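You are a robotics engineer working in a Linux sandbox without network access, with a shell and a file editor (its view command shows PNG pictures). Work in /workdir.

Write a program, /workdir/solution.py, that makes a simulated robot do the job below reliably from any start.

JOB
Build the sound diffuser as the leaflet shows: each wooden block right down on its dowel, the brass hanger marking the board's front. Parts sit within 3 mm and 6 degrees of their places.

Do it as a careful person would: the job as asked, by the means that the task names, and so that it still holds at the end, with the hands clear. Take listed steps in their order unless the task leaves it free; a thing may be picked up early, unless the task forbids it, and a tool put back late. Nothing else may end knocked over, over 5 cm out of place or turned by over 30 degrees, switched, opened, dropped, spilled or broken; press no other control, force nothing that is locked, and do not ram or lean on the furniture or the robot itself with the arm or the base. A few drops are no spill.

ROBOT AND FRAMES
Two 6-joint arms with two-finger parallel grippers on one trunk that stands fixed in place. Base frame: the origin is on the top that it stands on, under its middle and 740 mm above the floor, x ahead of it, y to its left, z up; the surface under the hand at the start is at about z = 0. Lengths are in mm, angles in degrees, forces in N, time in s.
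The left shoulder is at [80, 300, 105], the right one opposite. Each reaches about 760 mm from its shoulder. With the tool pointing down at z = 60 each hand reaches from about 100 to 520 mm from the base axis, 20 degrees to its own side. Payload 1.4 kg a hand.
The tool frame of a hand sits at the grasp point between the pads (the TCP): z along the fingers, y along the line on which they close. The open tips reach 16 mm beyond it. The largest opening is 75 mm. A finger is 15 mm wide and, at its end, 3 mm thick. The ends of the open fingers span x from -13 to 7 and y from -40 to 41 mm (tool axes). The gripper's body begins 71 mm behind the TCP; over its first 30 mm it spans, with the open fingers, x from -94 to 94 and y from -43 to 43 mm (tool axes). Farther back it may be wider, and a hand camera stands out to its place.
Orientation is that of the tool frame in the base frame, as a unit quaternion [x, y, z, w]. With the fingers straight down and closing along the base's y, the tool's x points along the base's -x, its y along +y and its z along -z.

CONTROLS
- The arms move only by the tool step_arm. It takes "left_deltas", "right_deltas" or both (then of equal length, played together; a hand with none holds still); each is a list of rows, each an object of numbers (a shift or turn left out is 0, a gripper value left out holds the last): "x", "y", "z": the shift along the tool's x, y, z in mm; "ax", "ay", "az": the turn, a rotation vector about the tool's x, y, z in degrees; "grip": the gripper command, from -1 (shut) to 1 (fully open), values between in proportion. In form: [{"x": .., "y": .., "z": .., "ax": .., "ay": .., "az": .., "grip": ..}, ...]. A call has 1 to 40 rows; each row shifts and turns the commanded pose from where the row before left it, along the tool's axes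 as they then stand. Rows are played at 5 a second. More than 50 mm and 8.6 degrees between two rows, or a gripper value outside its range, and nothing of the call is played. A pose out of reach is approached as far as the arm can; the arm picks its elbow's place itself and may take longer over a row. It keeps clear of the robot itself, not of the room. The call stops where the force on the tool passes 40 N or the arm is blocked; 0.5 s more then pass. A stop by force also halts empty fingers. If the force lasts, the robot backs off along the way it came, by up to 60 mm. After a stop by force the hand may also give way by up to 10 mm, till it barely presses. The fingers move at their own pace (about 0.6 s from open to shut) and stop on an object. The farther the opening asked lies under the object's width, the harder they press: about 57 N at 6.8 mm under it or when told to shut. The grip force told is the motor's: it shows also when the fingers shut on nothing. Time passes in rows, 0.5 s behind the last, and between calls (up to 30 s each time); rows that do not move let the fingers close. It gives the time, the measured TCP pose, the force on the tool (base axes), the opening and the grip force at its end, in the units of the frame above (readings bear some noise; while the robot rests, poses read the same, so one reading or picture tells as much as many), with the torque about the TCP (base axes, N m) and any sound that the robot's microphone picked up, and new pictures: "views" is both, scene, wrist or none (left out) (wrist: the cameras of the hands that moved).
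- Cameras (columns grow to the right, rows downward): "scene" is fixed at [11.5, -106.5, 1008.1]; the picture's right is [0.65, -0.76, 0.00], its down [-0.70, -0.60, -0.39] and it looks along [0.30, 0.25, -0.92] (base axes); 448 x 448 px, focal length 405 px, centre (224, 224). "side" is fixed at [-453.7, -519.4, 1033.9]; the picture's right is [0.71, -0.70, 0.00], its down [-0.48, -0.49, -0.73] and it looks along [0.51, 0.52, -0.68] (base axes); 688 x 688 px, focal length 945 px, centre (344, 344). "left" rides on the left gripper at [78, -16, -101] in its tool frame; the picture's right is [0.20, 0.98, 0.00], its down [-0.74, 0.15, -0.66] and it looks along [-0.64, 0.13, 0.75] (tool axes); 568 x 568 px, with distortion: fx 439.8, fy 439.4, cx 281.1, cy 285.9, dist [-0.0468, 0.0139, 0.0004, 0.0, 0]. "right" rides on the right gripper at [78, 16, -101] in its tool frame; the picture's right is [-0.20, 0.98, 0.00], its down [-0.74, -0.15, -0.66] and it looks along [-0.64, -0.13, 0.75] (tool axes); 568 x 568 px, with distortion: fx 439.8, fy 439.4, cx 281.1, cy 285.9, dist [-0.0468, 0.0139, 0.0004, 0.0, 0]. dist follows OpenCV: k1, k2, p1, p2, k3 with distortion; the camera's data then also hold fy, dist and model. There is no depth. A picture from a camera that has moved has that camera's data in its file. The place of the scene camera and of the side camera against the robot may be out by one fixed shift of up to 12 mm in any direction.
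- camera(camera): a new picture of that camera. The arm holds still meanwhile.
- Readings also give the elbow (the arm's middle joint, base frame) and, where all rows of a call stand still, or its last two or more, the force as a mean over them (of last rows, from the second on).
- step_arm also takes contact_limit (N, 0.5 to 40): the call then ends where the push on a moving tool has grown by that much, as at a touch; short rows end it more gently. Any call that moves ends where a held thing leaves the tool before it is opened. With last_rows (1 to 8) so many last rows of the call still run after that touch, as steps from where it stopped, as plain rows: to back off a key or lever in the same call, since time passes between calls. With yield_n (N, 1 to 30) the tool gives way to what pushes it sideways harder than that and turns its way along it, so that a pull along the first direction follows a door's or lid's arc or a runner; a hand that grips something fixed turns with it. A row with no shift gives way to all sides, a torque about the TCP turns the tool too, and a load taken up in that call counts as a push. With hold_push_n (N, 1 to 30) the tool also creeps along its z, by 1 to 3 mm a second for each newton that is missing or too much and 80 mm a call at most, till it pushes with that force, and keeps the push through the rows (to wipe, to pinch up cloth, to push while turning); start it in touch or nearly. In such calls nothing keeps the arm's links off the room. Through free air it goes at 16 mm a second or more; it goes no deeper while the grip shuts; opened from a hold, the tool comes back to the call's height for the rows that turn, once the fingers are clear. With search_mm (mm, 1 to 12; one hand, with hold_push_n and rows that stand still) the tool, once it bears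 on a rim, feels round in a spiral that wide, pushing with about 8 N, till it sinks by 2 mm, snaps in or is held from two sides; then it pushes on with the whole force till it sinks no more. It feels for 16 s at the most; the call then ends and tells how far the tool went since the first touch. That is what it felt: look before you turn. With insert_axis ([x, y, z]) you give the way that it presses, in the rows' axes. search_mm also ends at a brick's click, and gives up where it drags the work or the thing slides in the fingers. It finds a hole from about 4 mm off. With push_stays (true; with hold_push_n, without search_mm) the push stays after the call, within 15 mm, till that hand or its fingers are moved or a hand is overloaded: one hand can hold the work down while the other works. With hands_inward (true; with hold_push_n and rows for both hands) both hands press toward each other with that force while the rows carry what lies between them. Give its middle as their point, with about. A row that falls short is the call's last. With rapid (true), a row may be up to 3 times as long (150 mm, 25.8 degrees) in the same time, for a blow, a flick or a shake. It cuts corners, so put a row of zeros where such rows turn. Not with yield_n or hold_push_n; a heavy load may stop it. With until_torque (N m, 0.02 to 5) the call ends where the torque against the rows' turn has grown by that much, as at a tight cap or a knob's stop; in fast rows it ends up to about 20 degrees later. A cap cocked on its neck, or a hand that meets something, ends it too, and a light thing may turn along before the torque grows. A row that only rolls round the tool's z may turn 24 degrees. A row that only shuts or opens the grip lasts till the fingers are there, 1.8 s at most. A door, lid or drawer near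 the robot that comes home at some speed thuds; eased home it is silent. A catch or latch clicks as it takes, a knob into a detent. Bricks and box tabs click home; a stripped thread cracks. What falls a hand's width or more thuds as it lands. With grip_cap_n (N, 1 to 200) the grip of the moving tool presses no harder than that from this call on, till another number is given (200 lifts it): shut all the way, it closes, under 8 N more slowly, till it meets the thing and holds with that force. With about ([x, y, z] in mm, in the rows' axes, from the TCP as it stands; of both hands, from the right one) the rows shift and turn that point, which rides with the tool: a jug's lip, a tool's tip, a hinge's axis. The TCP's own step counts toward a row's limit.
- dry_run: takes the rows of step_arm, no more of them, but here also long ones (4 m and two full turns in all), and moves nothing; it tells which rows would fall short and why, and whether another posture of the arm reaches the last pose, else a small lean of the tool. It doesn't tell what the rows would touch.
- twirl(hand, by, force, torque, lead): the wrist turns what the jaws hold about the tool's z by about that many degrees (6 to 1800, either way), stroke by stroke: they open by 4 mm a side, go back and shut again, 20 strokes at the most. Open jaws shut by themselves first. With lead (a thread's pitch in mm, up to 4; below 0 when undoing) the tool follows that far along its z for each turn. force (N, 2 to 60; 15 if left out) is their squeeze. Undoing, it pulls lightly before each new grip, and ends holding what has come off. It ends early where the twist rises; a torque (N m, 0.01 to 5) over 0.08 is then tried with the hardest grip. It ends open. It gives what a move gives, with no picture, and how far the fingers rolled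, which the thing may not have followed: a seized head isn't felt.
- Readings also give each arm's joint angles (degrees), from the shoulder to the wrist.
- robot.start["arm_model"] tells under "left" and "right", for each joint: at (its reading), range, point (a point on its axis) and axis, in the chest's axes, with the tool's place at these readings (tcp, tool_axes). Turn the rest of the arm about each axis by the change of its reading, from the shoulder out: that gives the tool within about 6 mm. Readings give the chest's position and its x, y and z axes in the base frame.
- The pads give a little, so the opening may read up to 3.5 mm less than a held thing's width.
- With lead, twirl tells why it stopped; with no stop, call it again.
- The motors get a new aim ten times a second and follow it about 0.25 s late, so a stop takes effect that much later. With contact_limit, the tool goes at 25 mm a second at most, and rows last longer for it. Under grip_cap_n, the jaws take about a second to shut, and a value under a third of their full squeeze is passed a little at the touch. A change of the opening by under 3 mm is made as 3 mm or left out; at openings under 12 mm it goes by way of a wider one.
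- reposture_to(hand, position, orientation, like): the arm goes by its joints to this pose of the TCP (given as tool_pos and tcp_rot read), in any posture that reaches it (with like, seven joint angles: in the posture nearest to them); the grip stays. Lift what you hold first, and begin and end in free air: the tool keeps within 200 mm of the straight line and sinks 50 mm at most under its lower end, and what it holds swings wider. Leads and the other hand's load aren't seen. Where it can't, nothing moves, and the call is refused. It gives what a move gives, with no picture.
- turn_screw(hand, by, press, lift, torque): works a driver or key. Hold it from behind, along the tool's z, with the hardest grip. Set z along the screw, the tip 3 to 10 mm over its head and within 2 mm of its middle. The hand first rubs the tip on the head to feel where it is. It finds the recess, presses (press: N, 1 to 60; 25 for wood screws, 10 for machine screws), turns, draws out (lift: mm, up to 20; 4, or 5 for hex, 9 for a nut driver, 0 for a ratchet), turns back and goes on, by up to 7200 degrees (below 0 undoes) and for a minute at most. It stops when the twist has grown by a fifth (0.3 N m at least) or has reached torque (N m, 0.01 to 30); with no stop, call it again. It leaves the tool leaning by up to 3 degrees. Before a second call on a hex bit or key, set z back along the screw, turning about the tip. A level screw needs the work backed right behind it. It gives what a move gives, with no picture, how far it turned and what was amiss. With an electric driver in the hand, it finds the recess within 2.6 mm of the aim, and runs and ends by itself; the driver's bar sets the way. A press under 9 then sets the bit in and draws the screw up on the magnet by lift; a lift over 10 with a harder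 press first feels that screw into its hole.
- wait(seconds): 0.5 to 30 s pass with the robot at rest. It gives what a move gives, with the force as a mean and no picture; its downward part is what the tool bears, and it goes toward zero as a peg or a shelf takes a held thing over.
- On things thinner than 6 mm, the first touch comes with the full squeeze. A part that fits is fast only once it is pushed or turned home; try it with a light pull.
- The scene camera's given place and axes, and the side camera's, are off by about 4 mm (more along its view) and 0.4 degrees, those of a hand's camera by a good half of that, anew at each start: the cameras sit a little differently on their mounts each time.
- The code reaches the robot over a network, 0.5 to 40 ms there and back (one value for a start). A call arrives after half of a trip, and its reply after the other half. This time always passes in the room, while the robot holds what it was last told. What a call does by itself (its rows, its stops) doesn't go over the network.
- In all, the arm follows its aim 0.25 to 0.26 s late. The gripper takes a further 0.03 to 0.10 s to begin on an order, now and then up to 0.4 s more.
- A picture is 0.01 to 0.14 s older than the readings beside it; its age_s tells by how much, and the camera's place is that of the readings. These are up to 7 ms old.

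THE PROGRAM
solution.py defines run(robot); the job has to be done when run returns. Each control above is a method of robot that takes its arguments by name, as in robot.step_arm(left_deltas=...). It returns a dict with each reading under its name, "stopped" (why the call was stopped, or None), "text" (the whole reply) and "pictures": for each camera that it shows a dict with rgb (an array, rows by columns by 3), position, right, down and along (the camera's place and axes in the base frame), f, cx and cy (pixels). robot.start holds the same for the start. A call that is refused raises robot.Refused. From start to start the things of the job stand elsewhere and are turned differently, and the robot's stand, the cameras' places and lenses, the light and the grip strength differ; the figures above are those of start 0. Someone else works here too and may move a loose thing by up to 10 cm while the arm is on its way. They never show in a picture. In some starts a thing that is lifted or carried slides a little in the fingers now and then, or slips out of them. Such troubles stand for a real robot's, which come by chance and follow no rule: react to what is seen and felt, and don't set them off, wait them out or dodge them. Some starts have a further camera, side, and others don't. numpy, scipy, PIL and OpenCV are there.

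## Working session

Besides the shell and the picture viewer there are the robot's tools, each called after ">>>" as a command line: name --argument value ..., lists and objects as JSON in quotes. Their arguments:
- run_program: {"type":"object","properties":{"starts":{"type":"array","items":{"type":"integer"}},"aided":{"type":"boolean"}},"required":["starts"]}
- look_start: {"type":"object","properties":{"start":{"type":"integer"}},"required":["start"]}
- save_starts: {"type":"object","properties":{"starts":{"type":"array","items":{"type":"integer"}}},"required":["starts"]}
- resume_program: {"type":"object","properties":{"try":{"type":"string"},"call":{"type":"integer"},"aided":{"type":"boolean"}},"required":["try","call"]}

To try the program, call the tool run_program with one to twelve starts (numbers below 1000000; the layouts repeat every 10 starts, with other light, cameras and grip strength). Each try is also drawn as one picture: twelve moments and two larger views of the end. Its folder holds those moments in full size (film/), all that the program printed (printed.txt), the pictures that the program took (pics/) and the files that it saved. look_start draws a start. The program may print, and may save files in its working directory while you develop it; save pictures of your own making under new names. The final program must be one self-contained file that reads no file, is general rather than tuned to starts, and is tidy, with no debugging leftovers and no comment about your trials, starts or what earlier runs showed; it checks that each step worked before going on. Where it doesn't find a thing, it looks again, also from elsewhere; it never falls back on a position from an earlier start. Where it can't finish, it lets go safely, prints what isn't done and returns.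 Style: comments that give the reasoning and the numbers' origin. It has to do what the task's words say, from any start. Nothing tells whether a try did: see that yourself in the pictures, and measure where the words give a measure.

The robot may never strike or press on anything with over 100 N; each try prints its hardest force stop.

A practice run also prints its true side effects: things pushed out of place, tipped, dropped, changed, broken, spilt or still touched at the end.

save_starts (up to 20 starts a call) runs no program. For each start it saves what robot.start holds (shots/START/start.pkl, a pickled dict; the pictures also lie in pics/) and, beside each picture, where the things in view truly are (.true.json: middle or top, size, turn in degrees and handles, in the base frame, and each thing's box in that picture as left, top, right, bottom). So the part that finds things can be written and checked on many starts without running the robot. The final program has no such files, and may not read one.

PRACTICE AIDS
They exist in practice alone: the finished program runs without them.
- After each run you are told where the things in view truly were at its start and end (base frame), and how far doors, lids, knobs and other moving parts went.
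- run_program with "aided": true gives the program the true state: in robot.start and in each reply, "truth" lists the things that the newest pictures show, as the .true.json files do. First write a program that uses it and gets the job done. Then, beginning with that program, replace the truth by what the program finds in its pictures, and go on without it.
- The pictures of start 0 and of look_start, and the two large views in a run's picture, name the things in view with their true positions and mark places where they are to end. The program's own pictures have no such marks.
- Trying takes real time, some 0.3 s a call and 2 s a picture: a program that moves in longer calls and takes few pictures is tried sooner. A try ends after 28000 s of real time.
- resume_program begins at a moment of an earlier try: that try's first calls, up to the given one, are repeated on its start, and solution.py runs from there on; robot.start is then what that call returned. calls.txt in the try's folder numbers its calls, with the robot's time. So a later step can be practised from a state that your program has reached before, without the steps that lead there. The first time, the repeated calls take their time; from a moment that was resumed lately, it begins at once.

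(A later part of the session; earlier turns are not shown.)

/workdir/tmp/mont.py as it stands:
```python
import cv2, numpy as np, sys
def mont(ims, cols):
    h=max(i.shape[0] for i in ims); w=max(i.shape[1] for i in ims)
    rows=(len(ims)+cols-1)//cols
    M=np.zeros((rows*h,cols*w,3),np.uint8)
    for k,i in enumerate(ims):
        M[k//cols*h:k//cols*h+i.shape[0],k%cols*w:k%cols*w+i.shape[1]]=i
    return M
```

```bash
cd /workdir && cat src/h_plan.py
```

```text
# --------------------------------------------------------------------------------------
# Choosing the next move
# --------------------------------------------------------------------------------------
RELEASE_OPENING = SIDE + 11
PAD_MIDDLE = np.array([-3.0, 0.0, 8.0])     # in the tool's frame
TIP = grid((-5, 6.5), (0,), (15.5,))        # the corners of a finger's end
HOVER = 20.0                # the gap at which the hand stops to look, over a block or the table
DOWEL = DOWEL_TOP - FLOOR
# A squat block, gripped close to the table, leaves the hand no room for a full quarter
# turn.  It may be let go on an edge, tilted by about half of what would tip it over.
TILT = {"white": 20, "red": 10, "blue": 0, "black": 0}

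# One end of a move: the block's pose there, how far the hand rises straight from it, the
# fingers' opening, and the block that is taken or the cell that is filled.
Stop = namedtuple("Stop", "frame lift opening block cell ease", defaults=(None, None, 0))
Move = namedtuple("Move", "merit arm grasp source target", defaults=(None,))


def top_grasps(block):
    """(merit, the tool's pose in the block's frame) for a block that stands upright."""
    for lean, depth in itertools.product((-16, -8, 0, 8, 16, 24, 32, 42), (16, 26, 36)):
        if depth < block.height - 8:
            rotation = leaning(0, lean)
            z = block.height / 2 - depth - (TIP @ rotation.T)[:, 2].min()
            # A deep and nearly upright grasp holds a block best.
            yield (0.15 * depth - 0.01 * (lean - 6) ** 2,
                   pose(rotation, (-(rotation @ PAD_MIDDLE)[0], 0, z)))


def any_grasps(block):
    """The same for a block that has fallen: from any side, by its top, middle or foot."""
    palm, model = Fingers(SIDE + 20).skin(), Block(block.colour, np.eye(4))
    for lean, end, shallow in itertools.product(range(-170, 181, 10), (1, 0, -1), (0, 6)):
        rotation = leaning(0, lean)
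        pad = -shallow * rotation[:, 2] * (1, 1, 0) + (0, 0, end * max(block.height / 2 - 15, 3))
        grasp = pose(rotation, pad - rotation @ PAD_MIDDLE)
        if model.distance(apply(grasp, palm)).min() > 8:
            yield -length(pad) / 8, grasp


def backed(tool, distance):
    """The tool drawn back as nearly upward as a block between its fingers lets it."""
    return shifted(tool, distance * unit(UP - tool[2, 1] * tool[:3, 1]))


def on_spot(block, spot, pitch=0, yaws=(0,), tilt=0):
    """The stops that put a block on a spot of the table: standing, or lying at a pitch of 90."""
    for yaw, off in itertools.product(yaws, {0, tilt, -tilt}):
        model = Block(block.colour, pose(about_z(yaw) @ about_y(pitch + off), spot))
        yield Stop(raised(model.pose, -model.corners()[:, 2].min()), HOVER, RELEASE_OPENING,
                   ease=-abs(off) / 5)


def first(moves):
    return next(filter(None, moves), None)


class Planner:
    def __init__(self, bench):
        self.bench = bench
        self.tried = []         # (arm, tool pose) of things gone wrong and of looks in search
        self.least_room = self.opening = 0
        self.absent = None      # a block that is thought away

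    def times_tried(self, arm, tool):
        """Where something did not work, another hand or another turn of it may do better."""
        return sum(arm is other and within(raised(before, tool[2, 3] - before[2, 3]), tool, 25, 20)
                   for other, before in self.tried)

    # ----- looking -----
    def vantage(self, arm, place, yaw, lean, height):
        """The tool's pose that brings a place on the table to the middle of its picture."""
        back = about_z(yaw) @ (40 + 2.2 * lean, 0, 0)
        position = np.append((place - back)[:2], self.bench.ceiling() + height)
        return arm.leaned_into_reach(pose(leaning(yaw, lean), position))

    def lookout(self, faces):
        """The arm and the tool's pose that best show one of the faces (middle, normal)."""
        options = []
        for arm, yaw, lean, (middle, normal) in itertools.product(
                self.bench.arms, range(-180, 180, 15), (10, 25), faces):
            tool = self.vantage(arm, middle, yaw, lean, 35)
            if arm.slack(tool).min() < 0 or arm.crowded(tool) \
                    or self.bench.hand_clearance(tool, OPEN, ()) < 15:
                continue
            eye = apply(tool, arm.mount[:3, 3])
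            patch = middle + 10 * normal + grid(*[(-9, 0, 9)] * 3)
            hidden = np.any([body.hides(eye, patch, 0) for body in self.bench.things()], axis=0)
            # A face is best seen within 45 degrees of head-on, and with the wrist straight.
            merit = min(unit(eye - middle) @ normal, 0.7) * (1 - hidden.mean()) \
                - 0.04 * length(arm.angles_for(tool)[4:]) - 0.3 * self.times_tried(arm, tool)
            options.append((merit, arm, tool))
        return max(options, key=lambda option: option[0], default=(0, None, None))[1:]

    # ----- grasping -----
    def ease(self, arm, tool, stop):
        """How comfortably the hand works at this pose and above it; None if not at all."""
        # The fingers have to point down a little at least, and to open level.
        if tool[2, 2] > -0.3 or abs(tool[2, 1]) > (0.72 if stop.block else 0.1):
            return None
        above = backed(tool, stop.lift)
        slack = min(arm.slack(above).min(), arm.slack(tool).min())
        if slack < 0 or arm.crowded(tool):
            return None
        room = min(self.bench.hand_clearance(tool, stop.opening, [stop.block, self.absent]),
                   self.bench.clearance(arm.joints(arm.angles_for(tool))[2:]) - LINK_RADIUS)
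        if room < self.least_room:
            return None
        ease = min(room, 12) + min(np.degrees(slack), 8) / 3 - 5 * self.times_tried(arm, tool)
        if stop.block:          # the hand's camera has to see the block before it is taken
            eye = apply(above, arm.mount[:3, 3])
            hidden = [other.hides(eye, stop.block.corners(), 0) for other in self.bench.blocks
                      if other is not stop.block]
            ease -= 12 * np.any(hidden, axis=0).mean()
        return ease + stop.ease

    def best_stop(self, arm, grasp, stops):
        """The stop, turned by the quarter that suits this grasp best; None if none does."""
        options = []
        for stop in stops:
            for frame in quarters(stop.frame):
                tool = frame @ grasp
                if stop.block:
                    stop = stop._replace(lift=HOVER + stop.block.top() - apply(tool, TIP)[:, 2].min())
                options.append(stop._replace(frame=frame, ease=self.ease(arm, tool, stop)))
        return max((stop for stop in options if stop.ease is not None),
                   key=lambda stop: stop.ease, default=None)

    def holds(self, blocks):
        """The ways to take hold of one of these blocks of a kind, as moves without a target."""
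        sources = [Stop(block.pose, 0, self.opening, block) for block in blocks]
        grasps = (top_grasps if blocks[0].upright() else any_grasps)(blocks[0])
        return [Move(merit + source.ease, arm, grasp, source)
                for (merit, grasp), arm in itertools.product(grasps, self.bench.arms)
                if (source := self.best_stop(arm, grasp, sources))]

    def best_move(self, holds, targets):
        targets = list(targets)
        moves = [hold._replace(merit=hold.merit + target.ease, target=target) for hold in holds
                 if (target := self.best_stop(hold.arm, hold.grasp, targets))]
        return max(moves, key=lambda move: move.merit, default=None)

    def to_table(self, block, spots):
        """A move that stands the block upright on one of the spots.

        A hand turns a block by little over 90 degrees.  One that lies badly for that, or is
        upside down, is first laid where a second move can stand it up.
        """
        holds, tilt = self.holds([block]), TILT[block.colour]
        if block.upright():
            return first(self.best_move(holds, on_spot(block, spot)) for spot in spots)

        def stand_up(holds, spots):
            return first(self.best_move(holds, on_spot(block, spot, 0, range(0, 180, 45), tilt))
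                         for spot in spots)

        def lay_down(spot, yaw):
            move = self.best_move(holds, on_spot(block, spot, 90, [yaw], tilt))
            laid = move and Block(block.colour, Block(block.colour, move.target.frame).levelled())
            return move if laid and stand_up(self.holds([laid]), [spot]) else None

        return stand_up(holds, spots) or \
            first(lay_down(spot, yaw) for spot in spots for yaw in range(0, 360, 45))

    def moves_for(self, blocks, seats):
        """Moves that bring one of these blocks nearer to its seat, the most direct first."""
        spots = self.bench.free_spots()[:10]
        ready = [block for block in blocks if block.upright()]
        if ready:
            holds = self.holds(ready)
            yield self.best_move(holds, seats)
            # No grasp suits both a block and its seat: hand it over by way of the table.
            for spot in spots:
                move = self.best_move(holds, on_spot(ready[0], spot))
                if move and self.best_move(self.holds([Block(ready[0].colour, move.target.frame)]), seats):
                    yield move
        for block in sorted(blocks, key=lambda block: -block.top()):
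            if not block.upright():
                yield self.to_table(block, spots)

    def clearing_moves(self, blocks, seats):
        """Moves that take a neighbour of these blocks, or of their seats, out of the way."""
        places = np.array([block.pose for block in blocks] + [seat.frame for seat in seats])[:, :2, 3]

        def gap(place):
            return length(places - place[:2]).min()

        def gain(other):
            """What its absence would open up: a whole move, or at least more holds."""
            self.absent = other
            holds = [hold for block in blocks for hold in self.holds([block])]
            whole = self.best_move([hold for hold in holds if hold.source.block.upright()], seats)
            self.absent = None
            return bool(whole), len(holds), -gap(other.pose[:3, 3])

        near = [other for other in self.bench.loose()
                if other not in blocks and gap(other.pose[:3, 3]) < 120]
        spots = [spot for spot in self.bench.free_spots() if gap(spot) > 130][:8]
        for other in sorted(near, key=gain, reverse=True):
            yield self.to_table(other, spots)

    def next_move(self, colour):
        bench = self.bench
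        # What lies on the board or on other blocks is in the way of everything else.
        blocks, seats = [block for block in bench.loose() if not block.on_table()], []
        if not blocks:
            blocks = [block for block in bench.loose() if block.colour == colour]
            seats = [Stop(bench.board.seat(cell), self.levels(cell)[0] + 8, RELEASE_OPENING, cell=cell)
                     for cell in bench.empty_cells(colour)]
        if not blocks:
            raise Trouble(f"no {colour} block is found")
        # The hand is placed to about 2 mm, so less room than 4 is a last resort.
        for self.least_room, self.opening in ((4, SIDE + 15), (2, SIDE + 9)):
            move = first(itertools.chain(self.moves_for(blocks, seats), self.clearing_moves(blocks, seats)))
            if move:
                return move
        raise Trouble(f"no {blocks[0].colour} block can be taken to its place")

    # ----- going down among the seated blocks -----
    def neighbours(self, cell):
        return [block for block in self.bench.seated()
                if abs(np.subtract(block.cell, cell)).max() == 1]

    def levels(self, cell):
        """The heights over the floor at which a block going into this cell meets something."""
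        return sorted({block.height for block in self.neighbours(cell)} | {DOWEL}, reverse=True)

    def berth(self, block, cell, level):
        """The sideways shift that gives the neighbours' tops at this level the widest berth.

        It may bring the block against a taller neighbour, whose side then guides it.
        """
        seat = self.bench.board.seat(cell)
        shifts = grid(*[np.linspace(-3, 3, 13)] * 2, (0,)) @ seat[:3, :3].T
        outline = apply(seat, square_ring(SIDE / 2, -block.height / 2 + level - 3))
        merit = -0.25 * length(shifts)
        for other in self.neighbours(cell):
            gap = other.distance(shifts[:, None] + outline).min(1)
            if other.height > level:
                merit += 3 * np.minimum(gap - 0.2, 0)
            elif other.height == level:
                merit += np.minimum(gap, 3.5)
        return shifts[merit.argmax()] * (level > DOWEL)
```

```bash
cd /workdir && cat src/i_job.py
```

```text
# --------------------------------------------------------------------------------------
# Doing the job
# --------------------------------------------------------------------------------------
TOUCH = 18.0                # N; the joints' friction alone reads as up to 15
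NUDGES = np.array([(0, 0, 0), (0, 0, 0), (1, 0, 0), (-1, 0, 0), (0, 1, 0), (0, -1, 0)])
MOST_STEPS, MOST_TROUBLES = 120, 9      # in all (undisturbed: about 20), and in a row
ROUNDS = grid((430, 290, 150), (-230, -90, 50, 190, 330), (0,))     # looks that cover the table


class Job:
    def __init__(self, robot):
        self.robot, self.bench = robot, Bench(robot)
        self.arms, self.planner = self.bench.arms, Planner(self.bench)
        self.active = None      # the arm that is at work

    # ----- getting about -----
    def route(self, arm, goal):
        """Joint angles that lead up over everything, across, and down to the goal."""
        skin = arm.skin()

        def room(angles):
            return self.bench.clearance(apply(arm.tool_at(angles), skin))

        def climb(tool, floor):
            poses = [tool]
            while (lack := floor - apply(poses[-1], skin)[:, 2].min()) > 1 and len(poses) < 20:
                poses.append(arm.leaned_into_reach(raised(poses[-1], min(20, lack))))
            return [arm.angles_for(tool) for tool in poses]

        # If the trunk or the leaflet is in the direct way, go by the middle of the arm's reach.
        middle = pose(leaning(-20 * arm.sign, 5), (300, 200 * arm.sign, 150))
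        for detours, margin in itertools.product(([], [middle]), (14, 29, 44)):
            floor = self.bench.ceiling() + margin
            up, down = climb(arm.pose, floor), climb(goal, floor)[::-1]
            corners = [up[-1], *[climb(tool, floor)[-1] for tool in detours], down[0]]
            across = [angles for start, end in zip(corners, corners[1:]) for angles in
                      np.linspace(start, end, 2 + int(abs(end - start).max() / 0.08))[1:]]
            if min(map(room, across)) > min(10, room(up[-1]), room(down[0])) - 1:
                return np.array([*up, *across, *down[1:]])
        raise Trouble("there is no free way")

    def travel(self, arm, goal, opening=None):
        path, arm.parked = self.route(arm, goal), False
        stopped = arm.follow(path, opening=opening)
        if stopped:
            raise Trouble(f"the arm was {stopped}")
        # The robot halts an arm short of its own body; the way back is the one sure to be free.
        if not within(arm.pose, goal, 30, 12):
            arm.follow([arm.angles, *path[length(path - arm.angles).argmin()::-1]])
            raise Trouble("the arm did not get there")

    def park(self, arm):
        """Out to its own side, clear of the other arm and of the fixed camera's sight."""
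        if not arm.parked:
            self.travel(arm, pose(leaning(25 * arm.sign, 5), (280, 400 * arm.sign, 155)))
            arm.parked = True

    def take_turn(self, arm):
        """Only one arm is over the work at a time."""
        for other in self.arms:
            if other is not arm:
                self.park(other)
        self.active = arm

    # ----- finding and calibrating -----
    def look_at(self, faces, anchor=None):
        """A hand's view of one of the faces (middle, normal); None if no hand gets there."""
        arm, tool = self.planner.lookout(faces)
        if not arm:
            return None
        self.planner.tried.append((arm, tool))
        self.take_turn(arm)
        self.travel(arm, tool, OPEN)
        return self.bench.look(arm, anchor)

    def views(self, scene):
        """Pictures of the table from one place after another."""
        yield scene
        if "side" in self.robot.start["pictures"]:
            yield self.bench.overview("side")
        yield from filter(None, (self.look_at([(place, UP)]) for place in ROUNDS))

    def calibrate(self, arm):
        """Looks at the board with the hand turned three ways; more if a look fails."""
        bench, good = self.bench, 0
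        self.take_turn(arm)
        for yaw, lean, height in ((-45, 10, 60), (0, 10, 45), (-90, 5, 45),
                                  (-25, 20, 70), (-65, 15, 50), (20, 5, 55)):
            tool = self.planner.vantage(arm, bench.board.pose[:3, 3], yaw * arm.sign, lean, height)
            try:
                self.travel(arm, tool, OPEN)
                bench.look(arm, bench.board)
            except Trouble:
                continue
            arm.calibrated, good = True, good + 1
            if good == 3:
                return bench.place_fixtures()
        arm.uncalibrate()
        raise Trouble(f"the {arm.side} hand does not see the board")

    def overlook(self):
        """Parks the arms and checks the table in the fixed camera's view, which it returns."""
        for arm in self.arms:
            self.park(arm)
        scene = self.bench.overview("scene")
        self.bench.forget(self.bench.moved(scene))
        self.bench.find_kit(scene)
        return scene

    def survey(self):
        """Brings what is known about the table up to date."""
        bench, scene = self.bench, self.overlook()
        if not any(map(bench.find_kit, self.views(scene))):
            raise Trouble("the board or the leaflet is not found")
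        if not bench.blocks:
            bench.find_laid_out(scene)
        for arm in self.arms:
            if not arm.calibrated:
                self.calibrate(arm)
        for place in itertools.chain(bench.hints(scene), ROUNDS):
            if bench.sought() and (view := self.look_at([(place, UP)])):
                bench.search(view)
        for block in bench.loose() * 2:     # two looks at most
            if not (block.upright() or block.hole_known) and block in bench.blocks:
                self.look_at(block.ends(), block)

    # ----- handling -----
    def pick(self, arm, grasp, source):
        bench, block = self.bench, source.block
        block.pose, known = source.frame, len(bench.blocks)
        self.travel(arm, backed(block.pose @ grasp, source.lift), source.opening)
        for _ in range(3):
            bench.look(arm, block)
            if block.cell or not within(block.pose, source.frame, 20, 30):
                raise Trouble("the block does not lie as it was thought to")
            goal = block.pose @ grasp
            if within(backed(goal, source.lift), arm.pose, 10, 5):
                break
            arm.line(backed(goal, source.lift))
        if len(bench.blocks) < known or bench.moved(bench.overview("scene")):
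            raise Trouble("something has been moved")       # it may be in the hand's way now

        arm.settle(backed(goal, source.lift - HOVER + 6), 2.5)
        if arm.line(goal, contact_limit=TOUCH) or not arm.settle(goal, 1.5, 4):
            raise Trouble("the fingers met something on the way down")
        bench.forget([block])
        arm.grip(0)
        if abs(arm.opening - SIDE + 1) > 3:     # the pads give by about 1 mm
            raise Trouble("the fingers did not close on the block")
        arm.load, arm.grasp = block, inverse(arm.pose) @ block.pose
        arm.grasp[1, 3] = 0                     # the fingers have centred it

    def withdraw(self, arm):
        """Slowly straight up, if the hand or its load is down among the seated blocks."""
        points = apply(arm.pose, arm.skin())
        tops = [block.top() for block in self.bench.seated() if block.distance(points).min() < 5]
        if self.bench.board.distance(points).min() < DOWEL:
            tops.append(DOWEL_TOP)
        if tops and max(tops) + 8 > points[:, 2].min():
            arm.line(raised(arm.pose, max(tops) + 8 - points[:, 2].min()), speed=10)

    def release(self, arm, frame):
        """Lets go of the block, which is at this pose, and checks that it stays there."""
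        block, arm.load = arm.load, None
        block.pose = frame
        self.bench.blocks.append(block)
        arm.grip(RELEASE_OPENING)
        arm.line(raised(arm.pose, block.top() + 15 - apply(arm.pose, TIP)[:, 2].min()))
        self.bench.look(arm, block)

    def set_down(self, arm, frame):
        self.withdraw(arm)
        self.travel(arm, raised(frame, HOVER) @ inverse(arm.grasp))
        self.bench.look(arm)
        arm.settle(raised(frame, 5) @ inverse(arm.grasp), 3)
        arm.press(frame @ inverse(arm.grasp), (4, 12), -1.5)
        self.release(arm, Block(arm.load.colour, arm.pose @ arm.grasp).levelled())

    def seat(self, arm, cell, frame):
        """Lowers the block past each neighbour's top and the dowel's tip, and presses it home."""
        bench, block, board = self.bench, arm.load, self.bench.board
        quarter = next(quarter for quarter in quarters(np.eye(4))
                       if within(board.seat(cell) @ quarter, frame, np.inf, 45))
        to_foot = pose(position=(0, 0, -block.height / 2))

        def tool_for(level, above, nudge=0):
            shift = self.planner.berth(block, cell, level) + nudge + (0, 0, level + above)
            return shifted(board.seat(cell) @ quarter, shift) @ inverse(arm.grasp)

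        def line_up(level, nudge):
            # The hole's chamfer takes up about 1.5 mm.
            slop = 0.8 if level == DOWEL else 1.2
            arm.settle(tool_for(level, 5, nudge), slop, 3, arm.grasp @ to_foot)

        def goes_home():
            arm.press(tool_for(0, 0), (5, 12, 20), -0.8)
            return (arm.pose @ arm.grasp)[2, 3] - board.seat(cell)[2, 3] < 3

        levels = self.planner.levels(cell)
        self.travel(arm, tool_for(levels[0], 14))
        bench.look(arm, board)
        seen_from = arm.pose[2, 3]
        for level in levels:
            for attempt, nudge in enumerate(NUDGES):
                line_up(level, nudge)
                if attempt or seen_from - arm.pose[2, 3] > 25:      # errors grow with the way
                    bench.look(arm, board)
                    seen_from = arm.pose[2, 3]
                    line_up(level, nudge)
                if arm.press(tool_for(level, 0, nudge), (8, 14), 3) and (level > DOWEL or goes_home()):
                    break
            else:
                raise Trouble("the block does not go in")
        self.release(arm, board.seat(cell) @ quarter)

    def put_aside(self, arm):
        """Puts the held block on the table, standing if it can, so that it can be taken anew."""
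        spots, self.planner.least_room = self.bench.free_spots(), 2
        block, grasp = arm.load, inverse(arm.grasp)
        ways = ((0, [0], 0), (0, range(0, 180, 45), TILT[block.colour]), (90, range(0, 360, 45), TILT[block.colour]))
        stop = first(self.planner.best_stop(arm, grasp, on_spot(block, spot, *way))
                     for way in ways for spot in spots)
        if not stop:
            raise Trouble("there is no room to put the block down")
        self.set_down(arm, stop.frame)

    def let_go(self, arm):
        """The last resort: straight down till the block rests on something, and open."""
        depth = apply(arm.pose, arm.skin())[:, 2].min()
        arm.line(raised(arm.pose, -depth), contact_limit=TOUCH)
        arm.load = None
        arm.grip(RELEASE_OPENING)
        arm.line(raised(arm.pose, 60))

    def free_hands(self):
        """Ends whatever a trouble broke off: nothing held, and the hands out of the work."""
        for arm in self.arms:
            if arm.shut and not arm.load:
                arm.grip(arm.opening + 12)
            self.withdraw(arm)
            if arm.load:
                self.overlook()
                self.put_aside(arm)
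            self.park(arm)

    # ----- the whole job -----
    def step(self, troubled):
        """Does the next thing that is needed; returns whether the job is done."""
        bench = self.bench
        if troubled:
            self.free_hands()
        if troubled or not bench.all_found() or not bench.unfinished():
            self.survey()
        if not bench.unfinished():
            return True
        move = self.planner.next_move(bench.unfinished()[0])
        self.take_turn(move.arm)
        self.pick(move.arm, move.grasp, move.source)
        if move.target.cell:
            self.seat(move.arm, move.target.cell, move.target.frame)
        else:
            self.set_down(move.arm, move.target.frame)
        return False

    def build(self):
        troubles = 0
        for _ in range(MOST_STEPS):
            try:
                if self.step(troubles > 0):
                    return
                troubles = 0
            except (Trouble, self.robot.Refused) as trouble:
                print("Looking again:", trouble)
                troubles += 1
                if troubles == MOST_TROUBLES:
                    return
                if self.active:
                    self.planner.tried.append((self.active, self.active.pose))
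                    if troubles % 4 == 0:       # the fault may lie in what the arm has learnt
                        self.active.uncalibrate()

    def finish(self):
        """Leaves the hands empty and clear, and says what is not done."""
        for attempt in range(4):
            try:
                for arm in self.arms:
                    if arm.load and attempt > 1:
                        self.let_go(arm)
                self.free_hands()
                break
            except (Trouble, self.robot.Refused) as trouble:
                print("Clearing the hands:", trouble)
        missing = [f"{len(self.bench.empty_cells(colour))} {colour}" for colour in self.bench.unfinished()]
        if not self.bench.board.plan:
            print("Not done: the leaflet could not be read, so no block was placed.")
        elif missing:
            print("Not done: blocks still to be placed:", ", ".join(missing))
        else:
            print("Done: every block is on its dowel.")


def run(robot):
    job = Job(robot)
    try:
        job.build()
    finally:
        job.finish()
```

```bash
cd /workdir && cat tmp/dev.py tmp/drop1.py tmp/drop.py tmp/lib.py tmp/t39.py; ls runs; df -h /workdir | tail -1
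```

```text
# ======== development hooks ========
import pickle, time, traceback, os
np.set_printoptions(precision=1, suppress=True, linewidth=200)
LOG = []; FITS = []; STATES = []; NOTES = []
def deg(t): return t * [1, 1, 1, 57.3, 57.3, 57.3]
def draw(view, S, z=1):
    im = cv2.resize((255*(view.rgb[..., ::-1].clip(0, 255)/255)**.7).astype(np.uint8), None, fx=z, fy=z, interpolation=cv2.INTER_CUBIC)
    for c in cv2.findContours(cv2.resize(view.clear, None, fx=z, fy=z, interpolation=0), cv2.RETR_LIST, cv2.CHAIN_APPROX_SIMPLE)[0]: cv2.polylines(im, [c], True, (255, 128, 0), 1)
    for s in S:
        for u, g in zip(s.pixels, s.agree):
            cv2.circle(im, tuple((((u+.5)*z-.5)*16).round().astype(int)), int(14*z), (0, 255, 0) if g > .4 else (0, 0, 255) if g < .1 else (0, 255, 255), -1, cv2.LINE_AA, 4)
    return im
_print = print; OUT = open('trace.txt', 'w')
def trace(*a): _print(*a, file=OUT, flush=True)
def print(*a, **k): trace('>>>', *a); _print('#%d' % (len(LOG) - 1), *a)
class Spy:
    def __init__(s, robot): s.r = robot; s.start = robot.start; s.Refused = robot.Refused; s.n = 0; s.truth = robot.start.get('truth'); LOG.append(('start', {}, robot.start))
    def __getattr__(s, name):
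        def call(**kw):
            s.n += 1; r = getattr(s.r, name)(**kw); LOG.append((name, kw, {k: v for k, v in r.items() if k != 'pictures'}))
            if r.get('truth'): s.truth = r['truth']
            if name == 'step_arm':
                for side in ('left', 'right'):
                    if side + '_deltas' in kw:
                        extra = [k for k, v in r.items() if not k.startswith(('left_', 'right_', 'chest', 'stopped')) and k not in ('text', 'time', 'truth', 'pictures') and 'joints allow' not in k]
                        trace('  #%d t%.1f %s n%d' % (s.n, r['time'], side[0], len(kw[side + '_deltas'])), np.array(r[side + '_tool_pos']), 'F', np.array(r[side + '_contact_force']), 'w', r[side + '_gripper_width'], {k: v for k, v in kw.items() if 'deltas' not in k} or '', (r['stopped'] or '')[:70], extra or '')
            return r
        return call
def wrap(cls, name):
    def deco(f):
        old = getattr(cls, name); setattr(cls, name, lambda self, *a, **k: f(old, self, *a, **k))
    return deco
_fit = fit
def fit(view, *a, **k):
    s = _fit(view, *a, **k); FITS.append(s); return s
def state(b, kind, arm=None, anchor=None):
    STATES.append(dict(n=b.robot.n, kind=kind, side=arm and arm.side, anchor='board' if anchor is b.board else None if anchor is None else b.blocks.index(anchor),
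        arms=[dict({k: copy.deepcopy(getattr(a, k)) for k in ('errors', 'covariance', 'residual', 'reading', 'opening', 'grasp', 'mount', 'mount_support', 'calibrated')}, load=a.load and a.load.colour) for a in b.arms],
        board=b.board.pose.copy(), found=b.board_found, plan=b.board.plan, leaflet=b.leaflet and b.leaflet.pose.copy(), blocks=[(k.colour, k.pose.copy(), k.cell, k.quarter) for k in b.blocks], truth=b.robot.truth))
def name(b): return b.colour + str(b.cell or b.pose[:3, 3].round())
@wrap(Bench, 'align')
def _(old, self, arm, view, bodies):
    load = [s for s in FITS if s.bodies == [arm.load]]; FITS.clear(); p = arm.pose; S = old(self, arm, view, bodies); self.last = S
    load = sorted(load, key=lambda s: -s.support(arm.load)[1])[:1]
    trace('  #%d look %d %.2f fits %d' % (self.robot.n, *S.support(*bodies), len(FITS)), 'jump', deg(twist_between(arm.pose, p)),
          *(('load %d %.2f' % load[0].support(arm.load), deg(twist_between(arm.grasp, pose(DOWN)))) if load else ()), *['LOST ' + name(b) for b in bodies[1:] if b not in self.blocks])
    cv2.imwrite('look%03d.jpg' % self.robot.n, draw(view, [S] + load)); FITS.clear(); return S
@wrap(Bench, 'look')
def _(old, self, arm, anchor=None):
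    state(self, 'look', arm, anchor); FITS.clear(); was = anchor and anchor.pose
    try: return old(self, arm, anchor)
    finally:
        if isinstance(anchor, Block): trace('     anchor', lie(anchor), '%d %.2f' % self.last.support(anchor), deg(twist_between(anchor.pose, was)))
@wrap(Bench, 'moved')
def _(old, self, view):
    state(self, 'check'); FITS.clear(); gone = old(self, view); B = [s for s in FITS if isinstance(s.bodies[0], Board)]
    trace('  #%d check' % self.robot.n, ' '.join('%s%d/%.2f' % (getattr(s.bodies[0], 'colour', 'B__')[2], *s.support(*s.bodies)) for s in FITS), *[deg(twist_between(s.bodies[0].pose, self.board.pose))[[0, 1, 5]] for s in B], *['LOST ' + (name(b) if b is not self.board else 'BOARD') for b in gone])
    if gone: cv2.imwrite('look%03d.jpg' % self.robot.n, draw(view, FITS, 2))
    return gone
def lie(b): return name(b) + ('' if b.upright() else ' ax%s%s%s' % (b.pose[:3, 2].round(2) * 10, '' if b.on_table() else ' stray', ' hk' * b.hole_known))
for _n in ('search', 'find_laid_out'):
    @wrap(Bench, _n)
    def _(old, self, view):
        state(self, 'search'); was = list(self.blocks); t = time.process_time(); old(self, view); new = [b for b in self.blocks if b not in was]
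        trace('  #%d search %.1fs' % (self.robot.n, time.process_time() - t), [lie(b) for b in new], 'all' if self.all_found() else 'LACKING')
        if new: cv2.imwrite('found%03d.jpg' % self.robot.n, draw(view, [_fit(view, FIXED, [copy.copy(b)], (2,), self.things([b])) for b in new]))
@wrap(Planner, 'lookout')
def _(old, self, faces):
    arm, tool = old(self, faces); trace('LOOKOUT', faces[0][0], len(faces), arm and (arm.side, tool[:3, 3], round(yaw_of(tool @ pose(DOWN))))); return arm, tool
_hole = shows_hole
def shows_hole(view, end, screens):
    r = _hole(view, end, screens)
    if r is not None and (r or end[2, 2] < .9): trace('     hole', r, end[:3, 3], end[:3, 2] * 10)
    return r
@wrap(Arm, 'press')
def _(old, self, goal, depths, sunk):
    before = twist_between(self.pose, goal); r = old(self, goal, depths, sunk); trace('     press', depths, r, deg(before), deg(twist_between(self.pose, goal))); return r
@wrap(Planner, 'next_move')
def _(old, self, colour):
    state(self.bench, 'plan'); t = time.process_time(); m = old(self, colour)
    trace('MOVE', lie(m.source.block), m.arm.side, 'lean %.0f lift %.0f ease %.0f %.0f' % (np.degrees(np.arctan2(m.grasp[0, 2], -m.grasp[2, 2])), m.source.lift, m.source.ease, m.target.ease), m.target.cell or (m.target.frame[:3, 3], m.target.frame[2, 2].round()), 'cpu %.1f' % (time.process_time() - t)); return m
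_run = run
def run(robot):
    try: _run(Spy(robot))
    except Exception: trace(traceback.format_exc()); print('CRASH', traceback.format_exc().splitlines()[-1])
    finally: pickle.dump(LOG, open('log.pkl', 'wb')); pickle.dump(STATES, open('states.pkl', 'wb'))
SEED, MOST_DROPS, CHANCE, KINDS = 0, 4, 0.6, ['table', 'table', 'board']

# ======== development scenario: the program itself lets blocks fall, to practise the recovery ========
_rng = {}
@wrap(Job, 'pick')
def _(old, self, arm, grasp, source):
    old(self, arm, grasp, source)
    if not _rng: _rng.update(r=np.random.default_rng(int(self.robot.start['pictures']['scene']['rgb'].sum()) + SEED), n=0, done=set())
    r = _rng['r']; block = arm.load
    if _rng['n'] >= MOST_DROPS or block.colour in _rng['done'] or source.frame[2, 2] < .9 or r.random() > CHANCE: return
    _rng['n'] += 1; _rng['done'].add(block.colour); kind = r.choice(KINDS); self.withdraw(arm); bench = self.bench
    if kind == 'table':
        tool = raised(arm.pose, r.uniform(25, 60)); arm.line(tool)
        for _ in range(20):
            goal = nudged(tool, np.r_[0, 0, 0, tool[:3, 1] * np.radians(r.choice([-1, 1]) * r.uniform(28, 45))])
            if arm.slack(goal).min() > 0 and bench.clearance(apply(goal, arm.skin())) > 5: arm.line(goal); break
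    else:
        for _ in range(50):
            goal = pose(leaning(r.uniform(-80, 20) * arm.sign, r.uniform(-10, 30)), bench.board.pose[:3, 3] + [*r.uniform(-70, 70, 2), 40])
            while bench.clearance(apply(goal, arm.skin())) < 18: goal = raised(goal, 3)
            if arm.slack(goal).min() > 0: self.travel(arm, goal); break
    trace('DROP', kind, block.colour, (arm.pose @ arm.grasp)[:3, 3]); arm.load = None; arm.grip(55); self.robot.wait(seconds=1)
    raise Trouble('dropped for practice: ' + kind + ' ' + block.colour)
import glob,pickle,json,time,sys
sys.path.insert(0,'/workdir/tmp')
exec(compile('\n'.join(open(f).read() for f in sorted(glob.glob('/workdir/src/[a-z]_*.py'))),'src','exec'))
from mont import mont
np.set_printoptions(precision=2,suppress=True,linewidth=200)
def draw(view,S,z=2):
    im=cv2.resize((255*(view.rgb[...,::-1].clip(0,255)/255)**.7).astype(np.uint8),None,fx=z,fy=z,interpolation=cv2.INTER_CUBIC)
    for c in cv2.findContours(cv2.resize(view.clear,None,fx=z,fy=z,interpolation=0),cv2.RETR_LIST,cv2.CHAIN_APPROX_SIMPLE)[0]: cv2.polylines(im,[c],True,(255,128,0),1)
    for s in (S if isinstance(S,list) else [S]):
      for u,g in zip(s.pixels,s.agree):
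        cv2.circle(im,tuple((((u+.5)*z-.5)*16).round().astype(int)),int(11*z),(0,255,0) if g>.4 else (0,0,255) if g<.1 else (0,255,255),-1,cv2.LINE_AA,4)
    return im
def truth_bodies(th):
    b=[t for t in th if 'board' in t['name']][0];R=about_z(b['yaw']+90)
    out=[Board(pose(R,np.array(b['centre'])*[1,1,0]+R@[11,0,0]))]
    out[0].plan=TRUEPLAN
    for t in th:
        if 'block' in t['name']:
            c=t['name'].split()[0];out.append(Block(c,pose(about_z(t['yaw']),[*t['centre'][:2],t['centre'][2] if t['foot_top_z'][0]>1 else HEIGHT[c]/2])))
    return out
TRUEPLAN={(r,c):dict(K='black',R='red',B='blue',W='white')[ch] for r,row in enumerate(['KRBW','WB.K','RKWB','.WBR']) for c,ch in enumerate(row) if ch!='.'}
def load_pic(f):
    j=json.load(open(f[:-3]+'json'));j['rgb']=cv2.imread(f)[...,::-1].copy();return j
_starts={}
def snaps(pat='*'):
    return [S for f in sorted(glob.glob(f'/workdir/tmp/snaps/{pat}.pkl')) for S in pickle.load(open(f,'rb'))]
def start_of(run):
    if run not in _starts:
        _starts.clear();_starts[run]=pickle.load(open(run+'/log.pkl','rb'))[0][2]
    return _starts[run]
def states(pat,kind=None):
    out=[]
    for d in sorted(glob.glob(f'/workdir/runs/{pat}')):
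        fs={}
        calls=[k for k,(n,_,_) in enumerate(pickle.load(open(d+'/log.pkl','rb'))) if n=='camera']
        q=sorted([f for f in glob.glob(d+'/pics/*.png') if '/000_' not in f],key=lambda f:int(f.split('/')[-1].split('_')[0]))
        fs=dict(zip(calls,q))
        for S in pickle.load(open(d+'/states.pkl','rb')):
            S['run']=d;S['n']+=S['kind']=='look';S['file']=fs.get(S['n'])
            if kind in (None,S['kind']): out.append(S)
    return out
def restore(S):
    class R:
        start=start_of(S['run'])
        def camera(s,camera): return {'pictures':{camera:load_pic(S['file'])}}
    b=Bench(R());arm=b.arms[S['side']=='right']
    b.board=Board(S['board']);b.board.plan=S['plan'];b.leaflet=S['leaflet'] is not None and Leaflet(S['leaflet']) or None;b.board_found=S.get('found',True)
    for c,p,cell,q in S['blocks']:
        k=Block(c,p);b.blocks.append(k)
        if cell: k.cell,k.base,k.quarter=cell,b.board,q
    anchor=b.board if S['anchor']=='board' else None if S['anchor'] is None else b.blocks[S['anchor']]
    if 'arms' in S:
        for a,d in zip(b.arms,S['arms']):
            for k,v in d.items(): setattr(a,k,v)
            if a.load: a.load=Block(a.load,a.pose@a.grasp)
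        b.place_fixtures()
    else:
        for k,v in S['arm'].items(): setattr(arm,k,v)
        if S['load'] is not None: arm.load=b.blocks.pop(S['load'])
    return b,arm,anchor
def deg(t): return t*[1,1,1,57.3,57.3,57.3]
def tag(S): return S['run'].split('/')[-1]+'#%d'%S['n']
from lib import *
n=0;D=[];_f=fit
def fit(v,*a,**k):
    s=_f(v,*a,**k);F.append(s);return s
for S in states('009_start'+sys.argv[1],'check'):
    if not S['found']: continue
    F=[];b,_,_=restore(S);v=b.overview('scene');g=b.moved(v);n+=1
    if F[0].support(*F[0].bodies)[0]>500: D.append(deg(twist_between(F[0].bodies[0].pose,b.board.pose))[[0,1,5]])
    if g: print(tag(S),[getattr(x,'colour','board') for x in g],[('%d %.2f'%s.support(*s.bodies)) for s in F if s.support(*s.bodies)[1]<.5 and s.support(*s.bodies)[0]>25])
print(n,np.percentile(np.abs(D),[50,95,100],axis=0))
002_start0
003_start8
006_start8
007_start1
007_start2
007_start3
007_start4
008_start0
008_start10
008_start11
008_start12
008_start13
008_start14
008_start15
008_start5
008_start6
008_start7
008_start8
008_start9
009_start10
009_start11
009_start15
009_start22
009_start23
009_start24
009_start27
009_start29
009_start30
009_start5
009_start6
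009_start8
/dev/vda        252G  3.6G   78G   5% /
```

```bash
cd /workdir && cat tmp/mock.py; ls runs/* | head -80
```

```text
# a crude stand-in for the robot, to smoke-test the logic offline:  mock.py start scenario [seed]
import sys,os,pickle,json,time
start,scenario=int(sys.argv[1]),sys.argv[2];seed=int(sys.argv[3]) if len(sys.argv)>3 else 0
d=f'/workdir/tmp/mock/{start}_{scenario}_{seed}';os.system(f'rm -rf {d}');os.makedirs(d);os.chdir(d)
import glob
exec(compile('\n'.join(open(f).read() for f in sorted(glob.glob('/workdir/src/[a-z]_*.py'))+['/workdir/tmp/dev.py']),'src','exec'))
PLAN={(r,c):dict(K='black',R='red',B='blue',W='white')[ch] for r,row in enumerate(['KRBW','WB.K','RKWB','.WBR']) for c,ch in enumerate(row) if ch!='.'}
TABLE=np.array([125,115,85.])
def rgb(t,base=TABLE): return (base+5)*np.exp([t[0]+t[2],t[2],t[1]+t[2]])-5
class Mock:
    class Refused(Exception): pass
    def __init__(s):
        s.start=pickle.load(open(f'/workdir/shots/{start}/start.pkl','rb'));s.rng=np.random.default_rng(seed);s.t=0;s.picks=0
        th=json.load(open(glob.glob(f'/workdir/shots/{start}/pics/*scene.true.json')[0]));th=th if isinstance(th,list) else th['things']
        b=[t for t in th if 'board' in t['name']][0];R=about_z(b['yaw']+90);s.board=Board(pose(R,np.array(b['centre'])*[1,1,0]+R@[11,0,0]));s.board.plan=PLAN
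        s.blocks=[Block(t['name'].split()[0],pose(about_z(t['yaw']),[*t['centre'][:2],HEIGHT[t['name'].split()[0]]/2])) for t in th if 'block' in t['name']]
        s.leaflet=pose(about_y(-60),(560,0,65.6));s.tool={};s.width={};s.mount={};s.held={}
        for side in('left','right'):
            s.tool[side]=pose(Rotation.from_quat(s.start[side+'_tcp_rot']).as_matrix(),s.start[side+'_tool_pos']);s.width[side]=75.
            s.mount[side]=inverse(s.tool[side])@View(s.start['pictures'][side]).pose;s.held[side]=None
        s.cmd=dict(s.tool)
    def reply(s,**k):
        r=dict(time=s.t,stopped=None,text='',pictures={})
        for side,T in s.tool.items(): r.update({side+'_tool_pos':T[:3,3].tolist(),side+'_tcp_rot':Rotation.from_matrix(T[:3,:3]).as_quat().tolist(),side+'_gripper_width':s.width[side],side+'_contact_force':[0,0,0.]})
        return {**r,**k}
    def wait(s,seconds): return s.reply()
    def floor(s,k):
        c=apply(inverse(s.board.pose),k.pose[:3,3])
        return FLOOR if abs(c[:2]).max()<85 else 0
    def scatter(s,k,how,far=45):
        p0=k.pose[:2,3]
        for _ in range(999):
            R=about_z(s.rng.uniform(0,360))@about_y(dict(stand=0,lie=90,down=180,board=s.rng.uniform(70,90))[how]);p=p0+s.rng.normal(size=2)*far
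            if how=='board': p=s.board.pose[:2,3]+s.rng.uniform(-50,50,2)
            k.pose=pose(R,(*p,0));k.pose=raised(k.pose,-k.corners()[:,2].min()+DOWEL_TOP*(how=='board'));o=[x for x in s.blocks if x is not k]+[s.board,Leaflet(s.leaflet),Post((0,0),90,99)]
            if how=='board':
                while room_at(apply(k.pose,k.skin()),o).min()<0: k.pose=raised(k.pose,1)
                break
            if room_at(apply(k.pose,k.skin()),o).min()>3 and p[0]>100: break
        _print('   mock:',k.colour,how,k.pose[:3,3])
    def step_arm(s,left_deltas=None,right_deltas=None,contact_limit=None):
        side,rows=('left',left_deltas) if left_deltas is not None else ('right',right_deltas)
        if not 1<=len(rows)<=40: raise s.Refused('rows %d'%len(rows))
        for row in rows:
            v=np.array([row.get(k,0) for k in('x','y','z','ax','ay','az')],float)
            if length(v[:3])>50 or length(v[3:])>8.6 or abs(row.get('grip',0))>1: raise s.Refused('row too long')
        for row in rows:
            v=np.array([row.get(k,0) for k in('x','y','z','ax','ay','az')],float);s.t+=.2
            T=s.cmd[side]=s.cmd[side]@pose(turn(np.radians(v[3:])),v[:3]);h=s.held[side]
            if h:
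                k=h[0];k.pose=T@h[1];lack=max(0,s.floor(k)-k.corners()[:,2].min()) if not h[2] else 0;T=raised(T,lack);k.pose=T@h[1]
                if k.pose[2,3]>h[3]+25:
                    h[2]=0
                    if h[4]: s.held[side]=None;s.width[side]=0;s.scatter(k,h[4]);s.tool[side]=T;return s.reply(stopped='lost')
            s.tool[side]=T
            pts=apply(T,Fingers(s.width[side]).skin());o=[x for x in s.blocks if not(h and x is h[0])]
            gap=min(room_at(pts,o+[s.board]).min(),pts[:,2].min(),room_at(apply(h[0].pose,h[0].skin()),o).min()+1.5 if h else 9)
            if gap<-1: _print('   mock: COLLISION %.1f at t%.1f'%(gap,s.t))
            if 'grip' in row:
                w=(row['grip']+1)/2*75
                if w==0 and not h:
                    k=min(s.blocks,key=lambda k:k.distance(apply(T,PAD_MIDDLE)))
                    if k.distance(apply(T,PAD_MIDDLE))<0:
                        g=inverse(T)@k.pose;g[1,3]=0;s.picks+=1;w=34
                        s.held[side]=[k,g,1,k.pose[2,3],s.rng.choice(['lie','lie','down','board']) if 'slip' in scenario and s.picks%5==1 and s.picks<20 else None]
                        if 'board' in scenario and s.picks==6:
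                            new=nudged(s.board.pose,np.r_[8,-9,0,0,0,.12])
                            for x in s.blocks:
                                if s.floor(x): x.pose=new@inverse(s.board.pose)@x.pose
                            s.board.pose=new
                        if 'move' in scenario and s.picks in(2,9): s.scatter([x for x in s.blocks if not s.floor(x) and x is not k][0],'stand',60)
                        if 'gone' in scenario and s.picks==2: s.blocks.remove([x for x in s.blocks if x.colour=='white' and not s.floor(x) and x is not k][0])
                elif h and w>36:
                    s.held[side]=None;k=h[0];k.pose=raised(k.levelled(),s.floor(k))
                s.width[side]=w
        return s.reply()
    def camera(s,camera):
        pic=dict(s.start['pictures'][camera]);pic['dist']=None;v=View(pic)
        if camera in s.tool: v.pose=s.tool[camera]@s.mount[camera]
        Z=3;im=np.zeros((v.rgb.shape[0]*Z,v.rgb.shape[1]*Z,3),np.uint8);im[:]=TABLE
        def poly(P,c):
            if (apply(inverse(v.pose),P)[:,2]>8).all(): cv2.fillConvexPoly(im,cv2.convexHull((((v.project(P)+.5)*Z-.5).clip(-3e4,3e4)*16).round().astype(np.int32)),np.clip(c,0,255).tolist(),8,4)
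        def box(F,lo,hi,c):
            for k in range(3):
                for sg,e in((-1,lo),(1,hi)):
                    P=grid(*np.array([lo,hi],float).T);P=apply(F,P[P[:,k]==e[k]]);n=F[:3,k]*sg
                    if n@(v.eye-P[0])>0: poly(P,c*(.85+.15*n[2]+.1*n[0]+.06*n[1]))
        sq=lambda h,z=0:grid((-h,h),(-h,h),(z,));paper=rgb((.05,-.05,.6));L=s.leaflet
        poly(apply(L,grid((-76,231),(-86,337),(0,))),paper);poly(apply(L,sq(PANEL_HALF)),rgb(COLOURS['wood'][0]))
        for c in CELLS: poly(apply(L,cell_middle(c)*Leaflet.SCALE+sq(PITCH*Leaflet.SCALE/2)),rgb(PRINT[PLAN.get(c)],paper))
        B=s.board.pose;wood=rgb(COLOURS['wood'][0]);poly(apply(B,grid((-104,-80),(-13.1,13.1),(7.9,))),rgb(COLOURS['brass'][0]))
        box(B,(-81.9,-81.9,3.5),(81.9,81.9,RIM),wood*1.15);poly(apply(B,sq(73.1,RIM)),wood*.85)
        for at in(-PITCH,0,PITCH):
            for P in(grid((at-.4,at+.4),(-73,73),(FLOOR,)),grid((-73,73),(at-.4,at+.4),(FLOOR,))): poly(apply(B,P),wood*.55)
        ring=np.array([about_z(a)[:,0] for a in range(0,360,20)])
        for c in PLAN: poly(apply(B,np.vstack([cell_middle(c,FLOOR)+4*ring,cell_middle(c,DOWEL_TOP-1.5)+4*ring,cell_middle(c,DOWEL_TOP)+3*ring])),wood*1.15)
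        for k in sorted(s.blocks,key=lambda k:-length((k.pose[:3,3]-v.eye)[:2])+.3*(k.corners()[:,2].min()>25)*1e3):
            c=rgb(COLOURS[k.colour][0])*1.1;box(k.pose,-k.half+.2,k.half-.2,c);m,n=k.ends()[1]
            if n@(v.eye-m)>0: poly(apply(k.pose,4.5*ring-(0,0,k.height/2)),c*.45)
        im=cv2.resize(im,None,fx=1/Z,fy=1/Z,interpolation=cv2.INTER_AREA)+s.rng.normal(size=v.rgb.shape)*1.
        pic.update(rgb=im.clip(0,255).astype(np.uint8),position=v.eye,right=v.pose[:3,0],down=v.pose[:3,1],along=v.pose[:3,2]);return s.reply(pictures={camera:pic})
Arm.find_fingers=lambda s,v:None;SAG=0
m=Mock();t=time.time();run(m)
ok=sum(any(k.colour==c and within(k.pose,q,2,4) for k in m.blocks for q in quarters(m.board.seat(cell))) for cell,c in PLAN.items())
_print('mock end',start,scenario,seed,'seated',ok,'calls',len(LOG),'%.0fs'%(time.time()-t))
runs/002_start0:
calls.txt
film
film.png
log.pkl
pics
printed.txt
solution.py

runs/003_start8:
calls.txt
film
film.png
log.pkl
pics
printed.txt
solution.py

runs/006_start8:
calls.txt
film
film.png
log.pkl
look005.jpg
look007.jpg
look009.jpg
look011.jpg
look014.jpg
look016.jpg
look022.jpg
look027.jpg
look029.jpg
look031.jpg
look034.jpg
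look037.jpg
look042.jpg
look044.jpg
look046.jpg
look048.jpg
look050.jpg
look052.jpg
look054.jpg
look057.jpg
look060.jpg
look065.jpg
look067.jpg
look069.jpg
look071.jpg
look073.jpg
look075.jpg
look078.jpg
look081.jpg
look086.jpg
look088.jpg
look090.jpg
look092.jpg
look094.jpg
look097.jpg
look100.jpg
look102.jpg
look104.jpg
look106.jpg
look109.jpg
look111.jpg
look116.jpg
look118.jpg
look120.jpg
look122.jpg
look124.jpg
look126.jpg
look128.jpg
look130.jpg
look132.jpg
look134.jpg
look136.jpg
look139.jpg
look142.jpg
look144.jpg
look149.jpg
look151.jpg
```

```bash
cd /workdir/tmp && export OMP_NUM_THREADS=1 && sed -i "s/    if F\[0\].support/    if F and F[0].support/" t39.py && (timeout 560 python3 t39.py '[12]*' > o0.txt 2>&1 & timeout 560 python3 t39.py '[3-9]*' > o1.txt 2>&1; wait); cat o0.txt o1.txt
```

```text
009_start10#57 ['white'] []
009_start22#122 ['red'] []
009_start22#125 ['black'] []
009_start23#87 ['blue'] []
009_start27#112 ['blue'] []
Traceback (most recent call last):
  File "/workdir/tmp/t39.py", line 10, in <module>
    print(n,np.percentile(np.abs(D),[50,95,100],axis=0))
            ~~~~~~~~~~~~~^^^^^^^^^^^^^^^^^^^^^^^^^^^^^^
IndexError: index -1 is out of bounds for axis 0 with size 0
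009_start5#325 ['board'] []
009_start5#328 ['board'] []
Traceback (most recent call last):
  File "/workdir/tmp/t39.py", line 10, in <module>
    print(n,np.percentile(np.abs(D),[50,95,100],axis=0))
            ~~~~~~~~~~~~~^^^^^^^^^^^^^^^^^^^^^^^^^^^^^^
IndexError: index -1 is out of bounds for axis 0 with size 0
```

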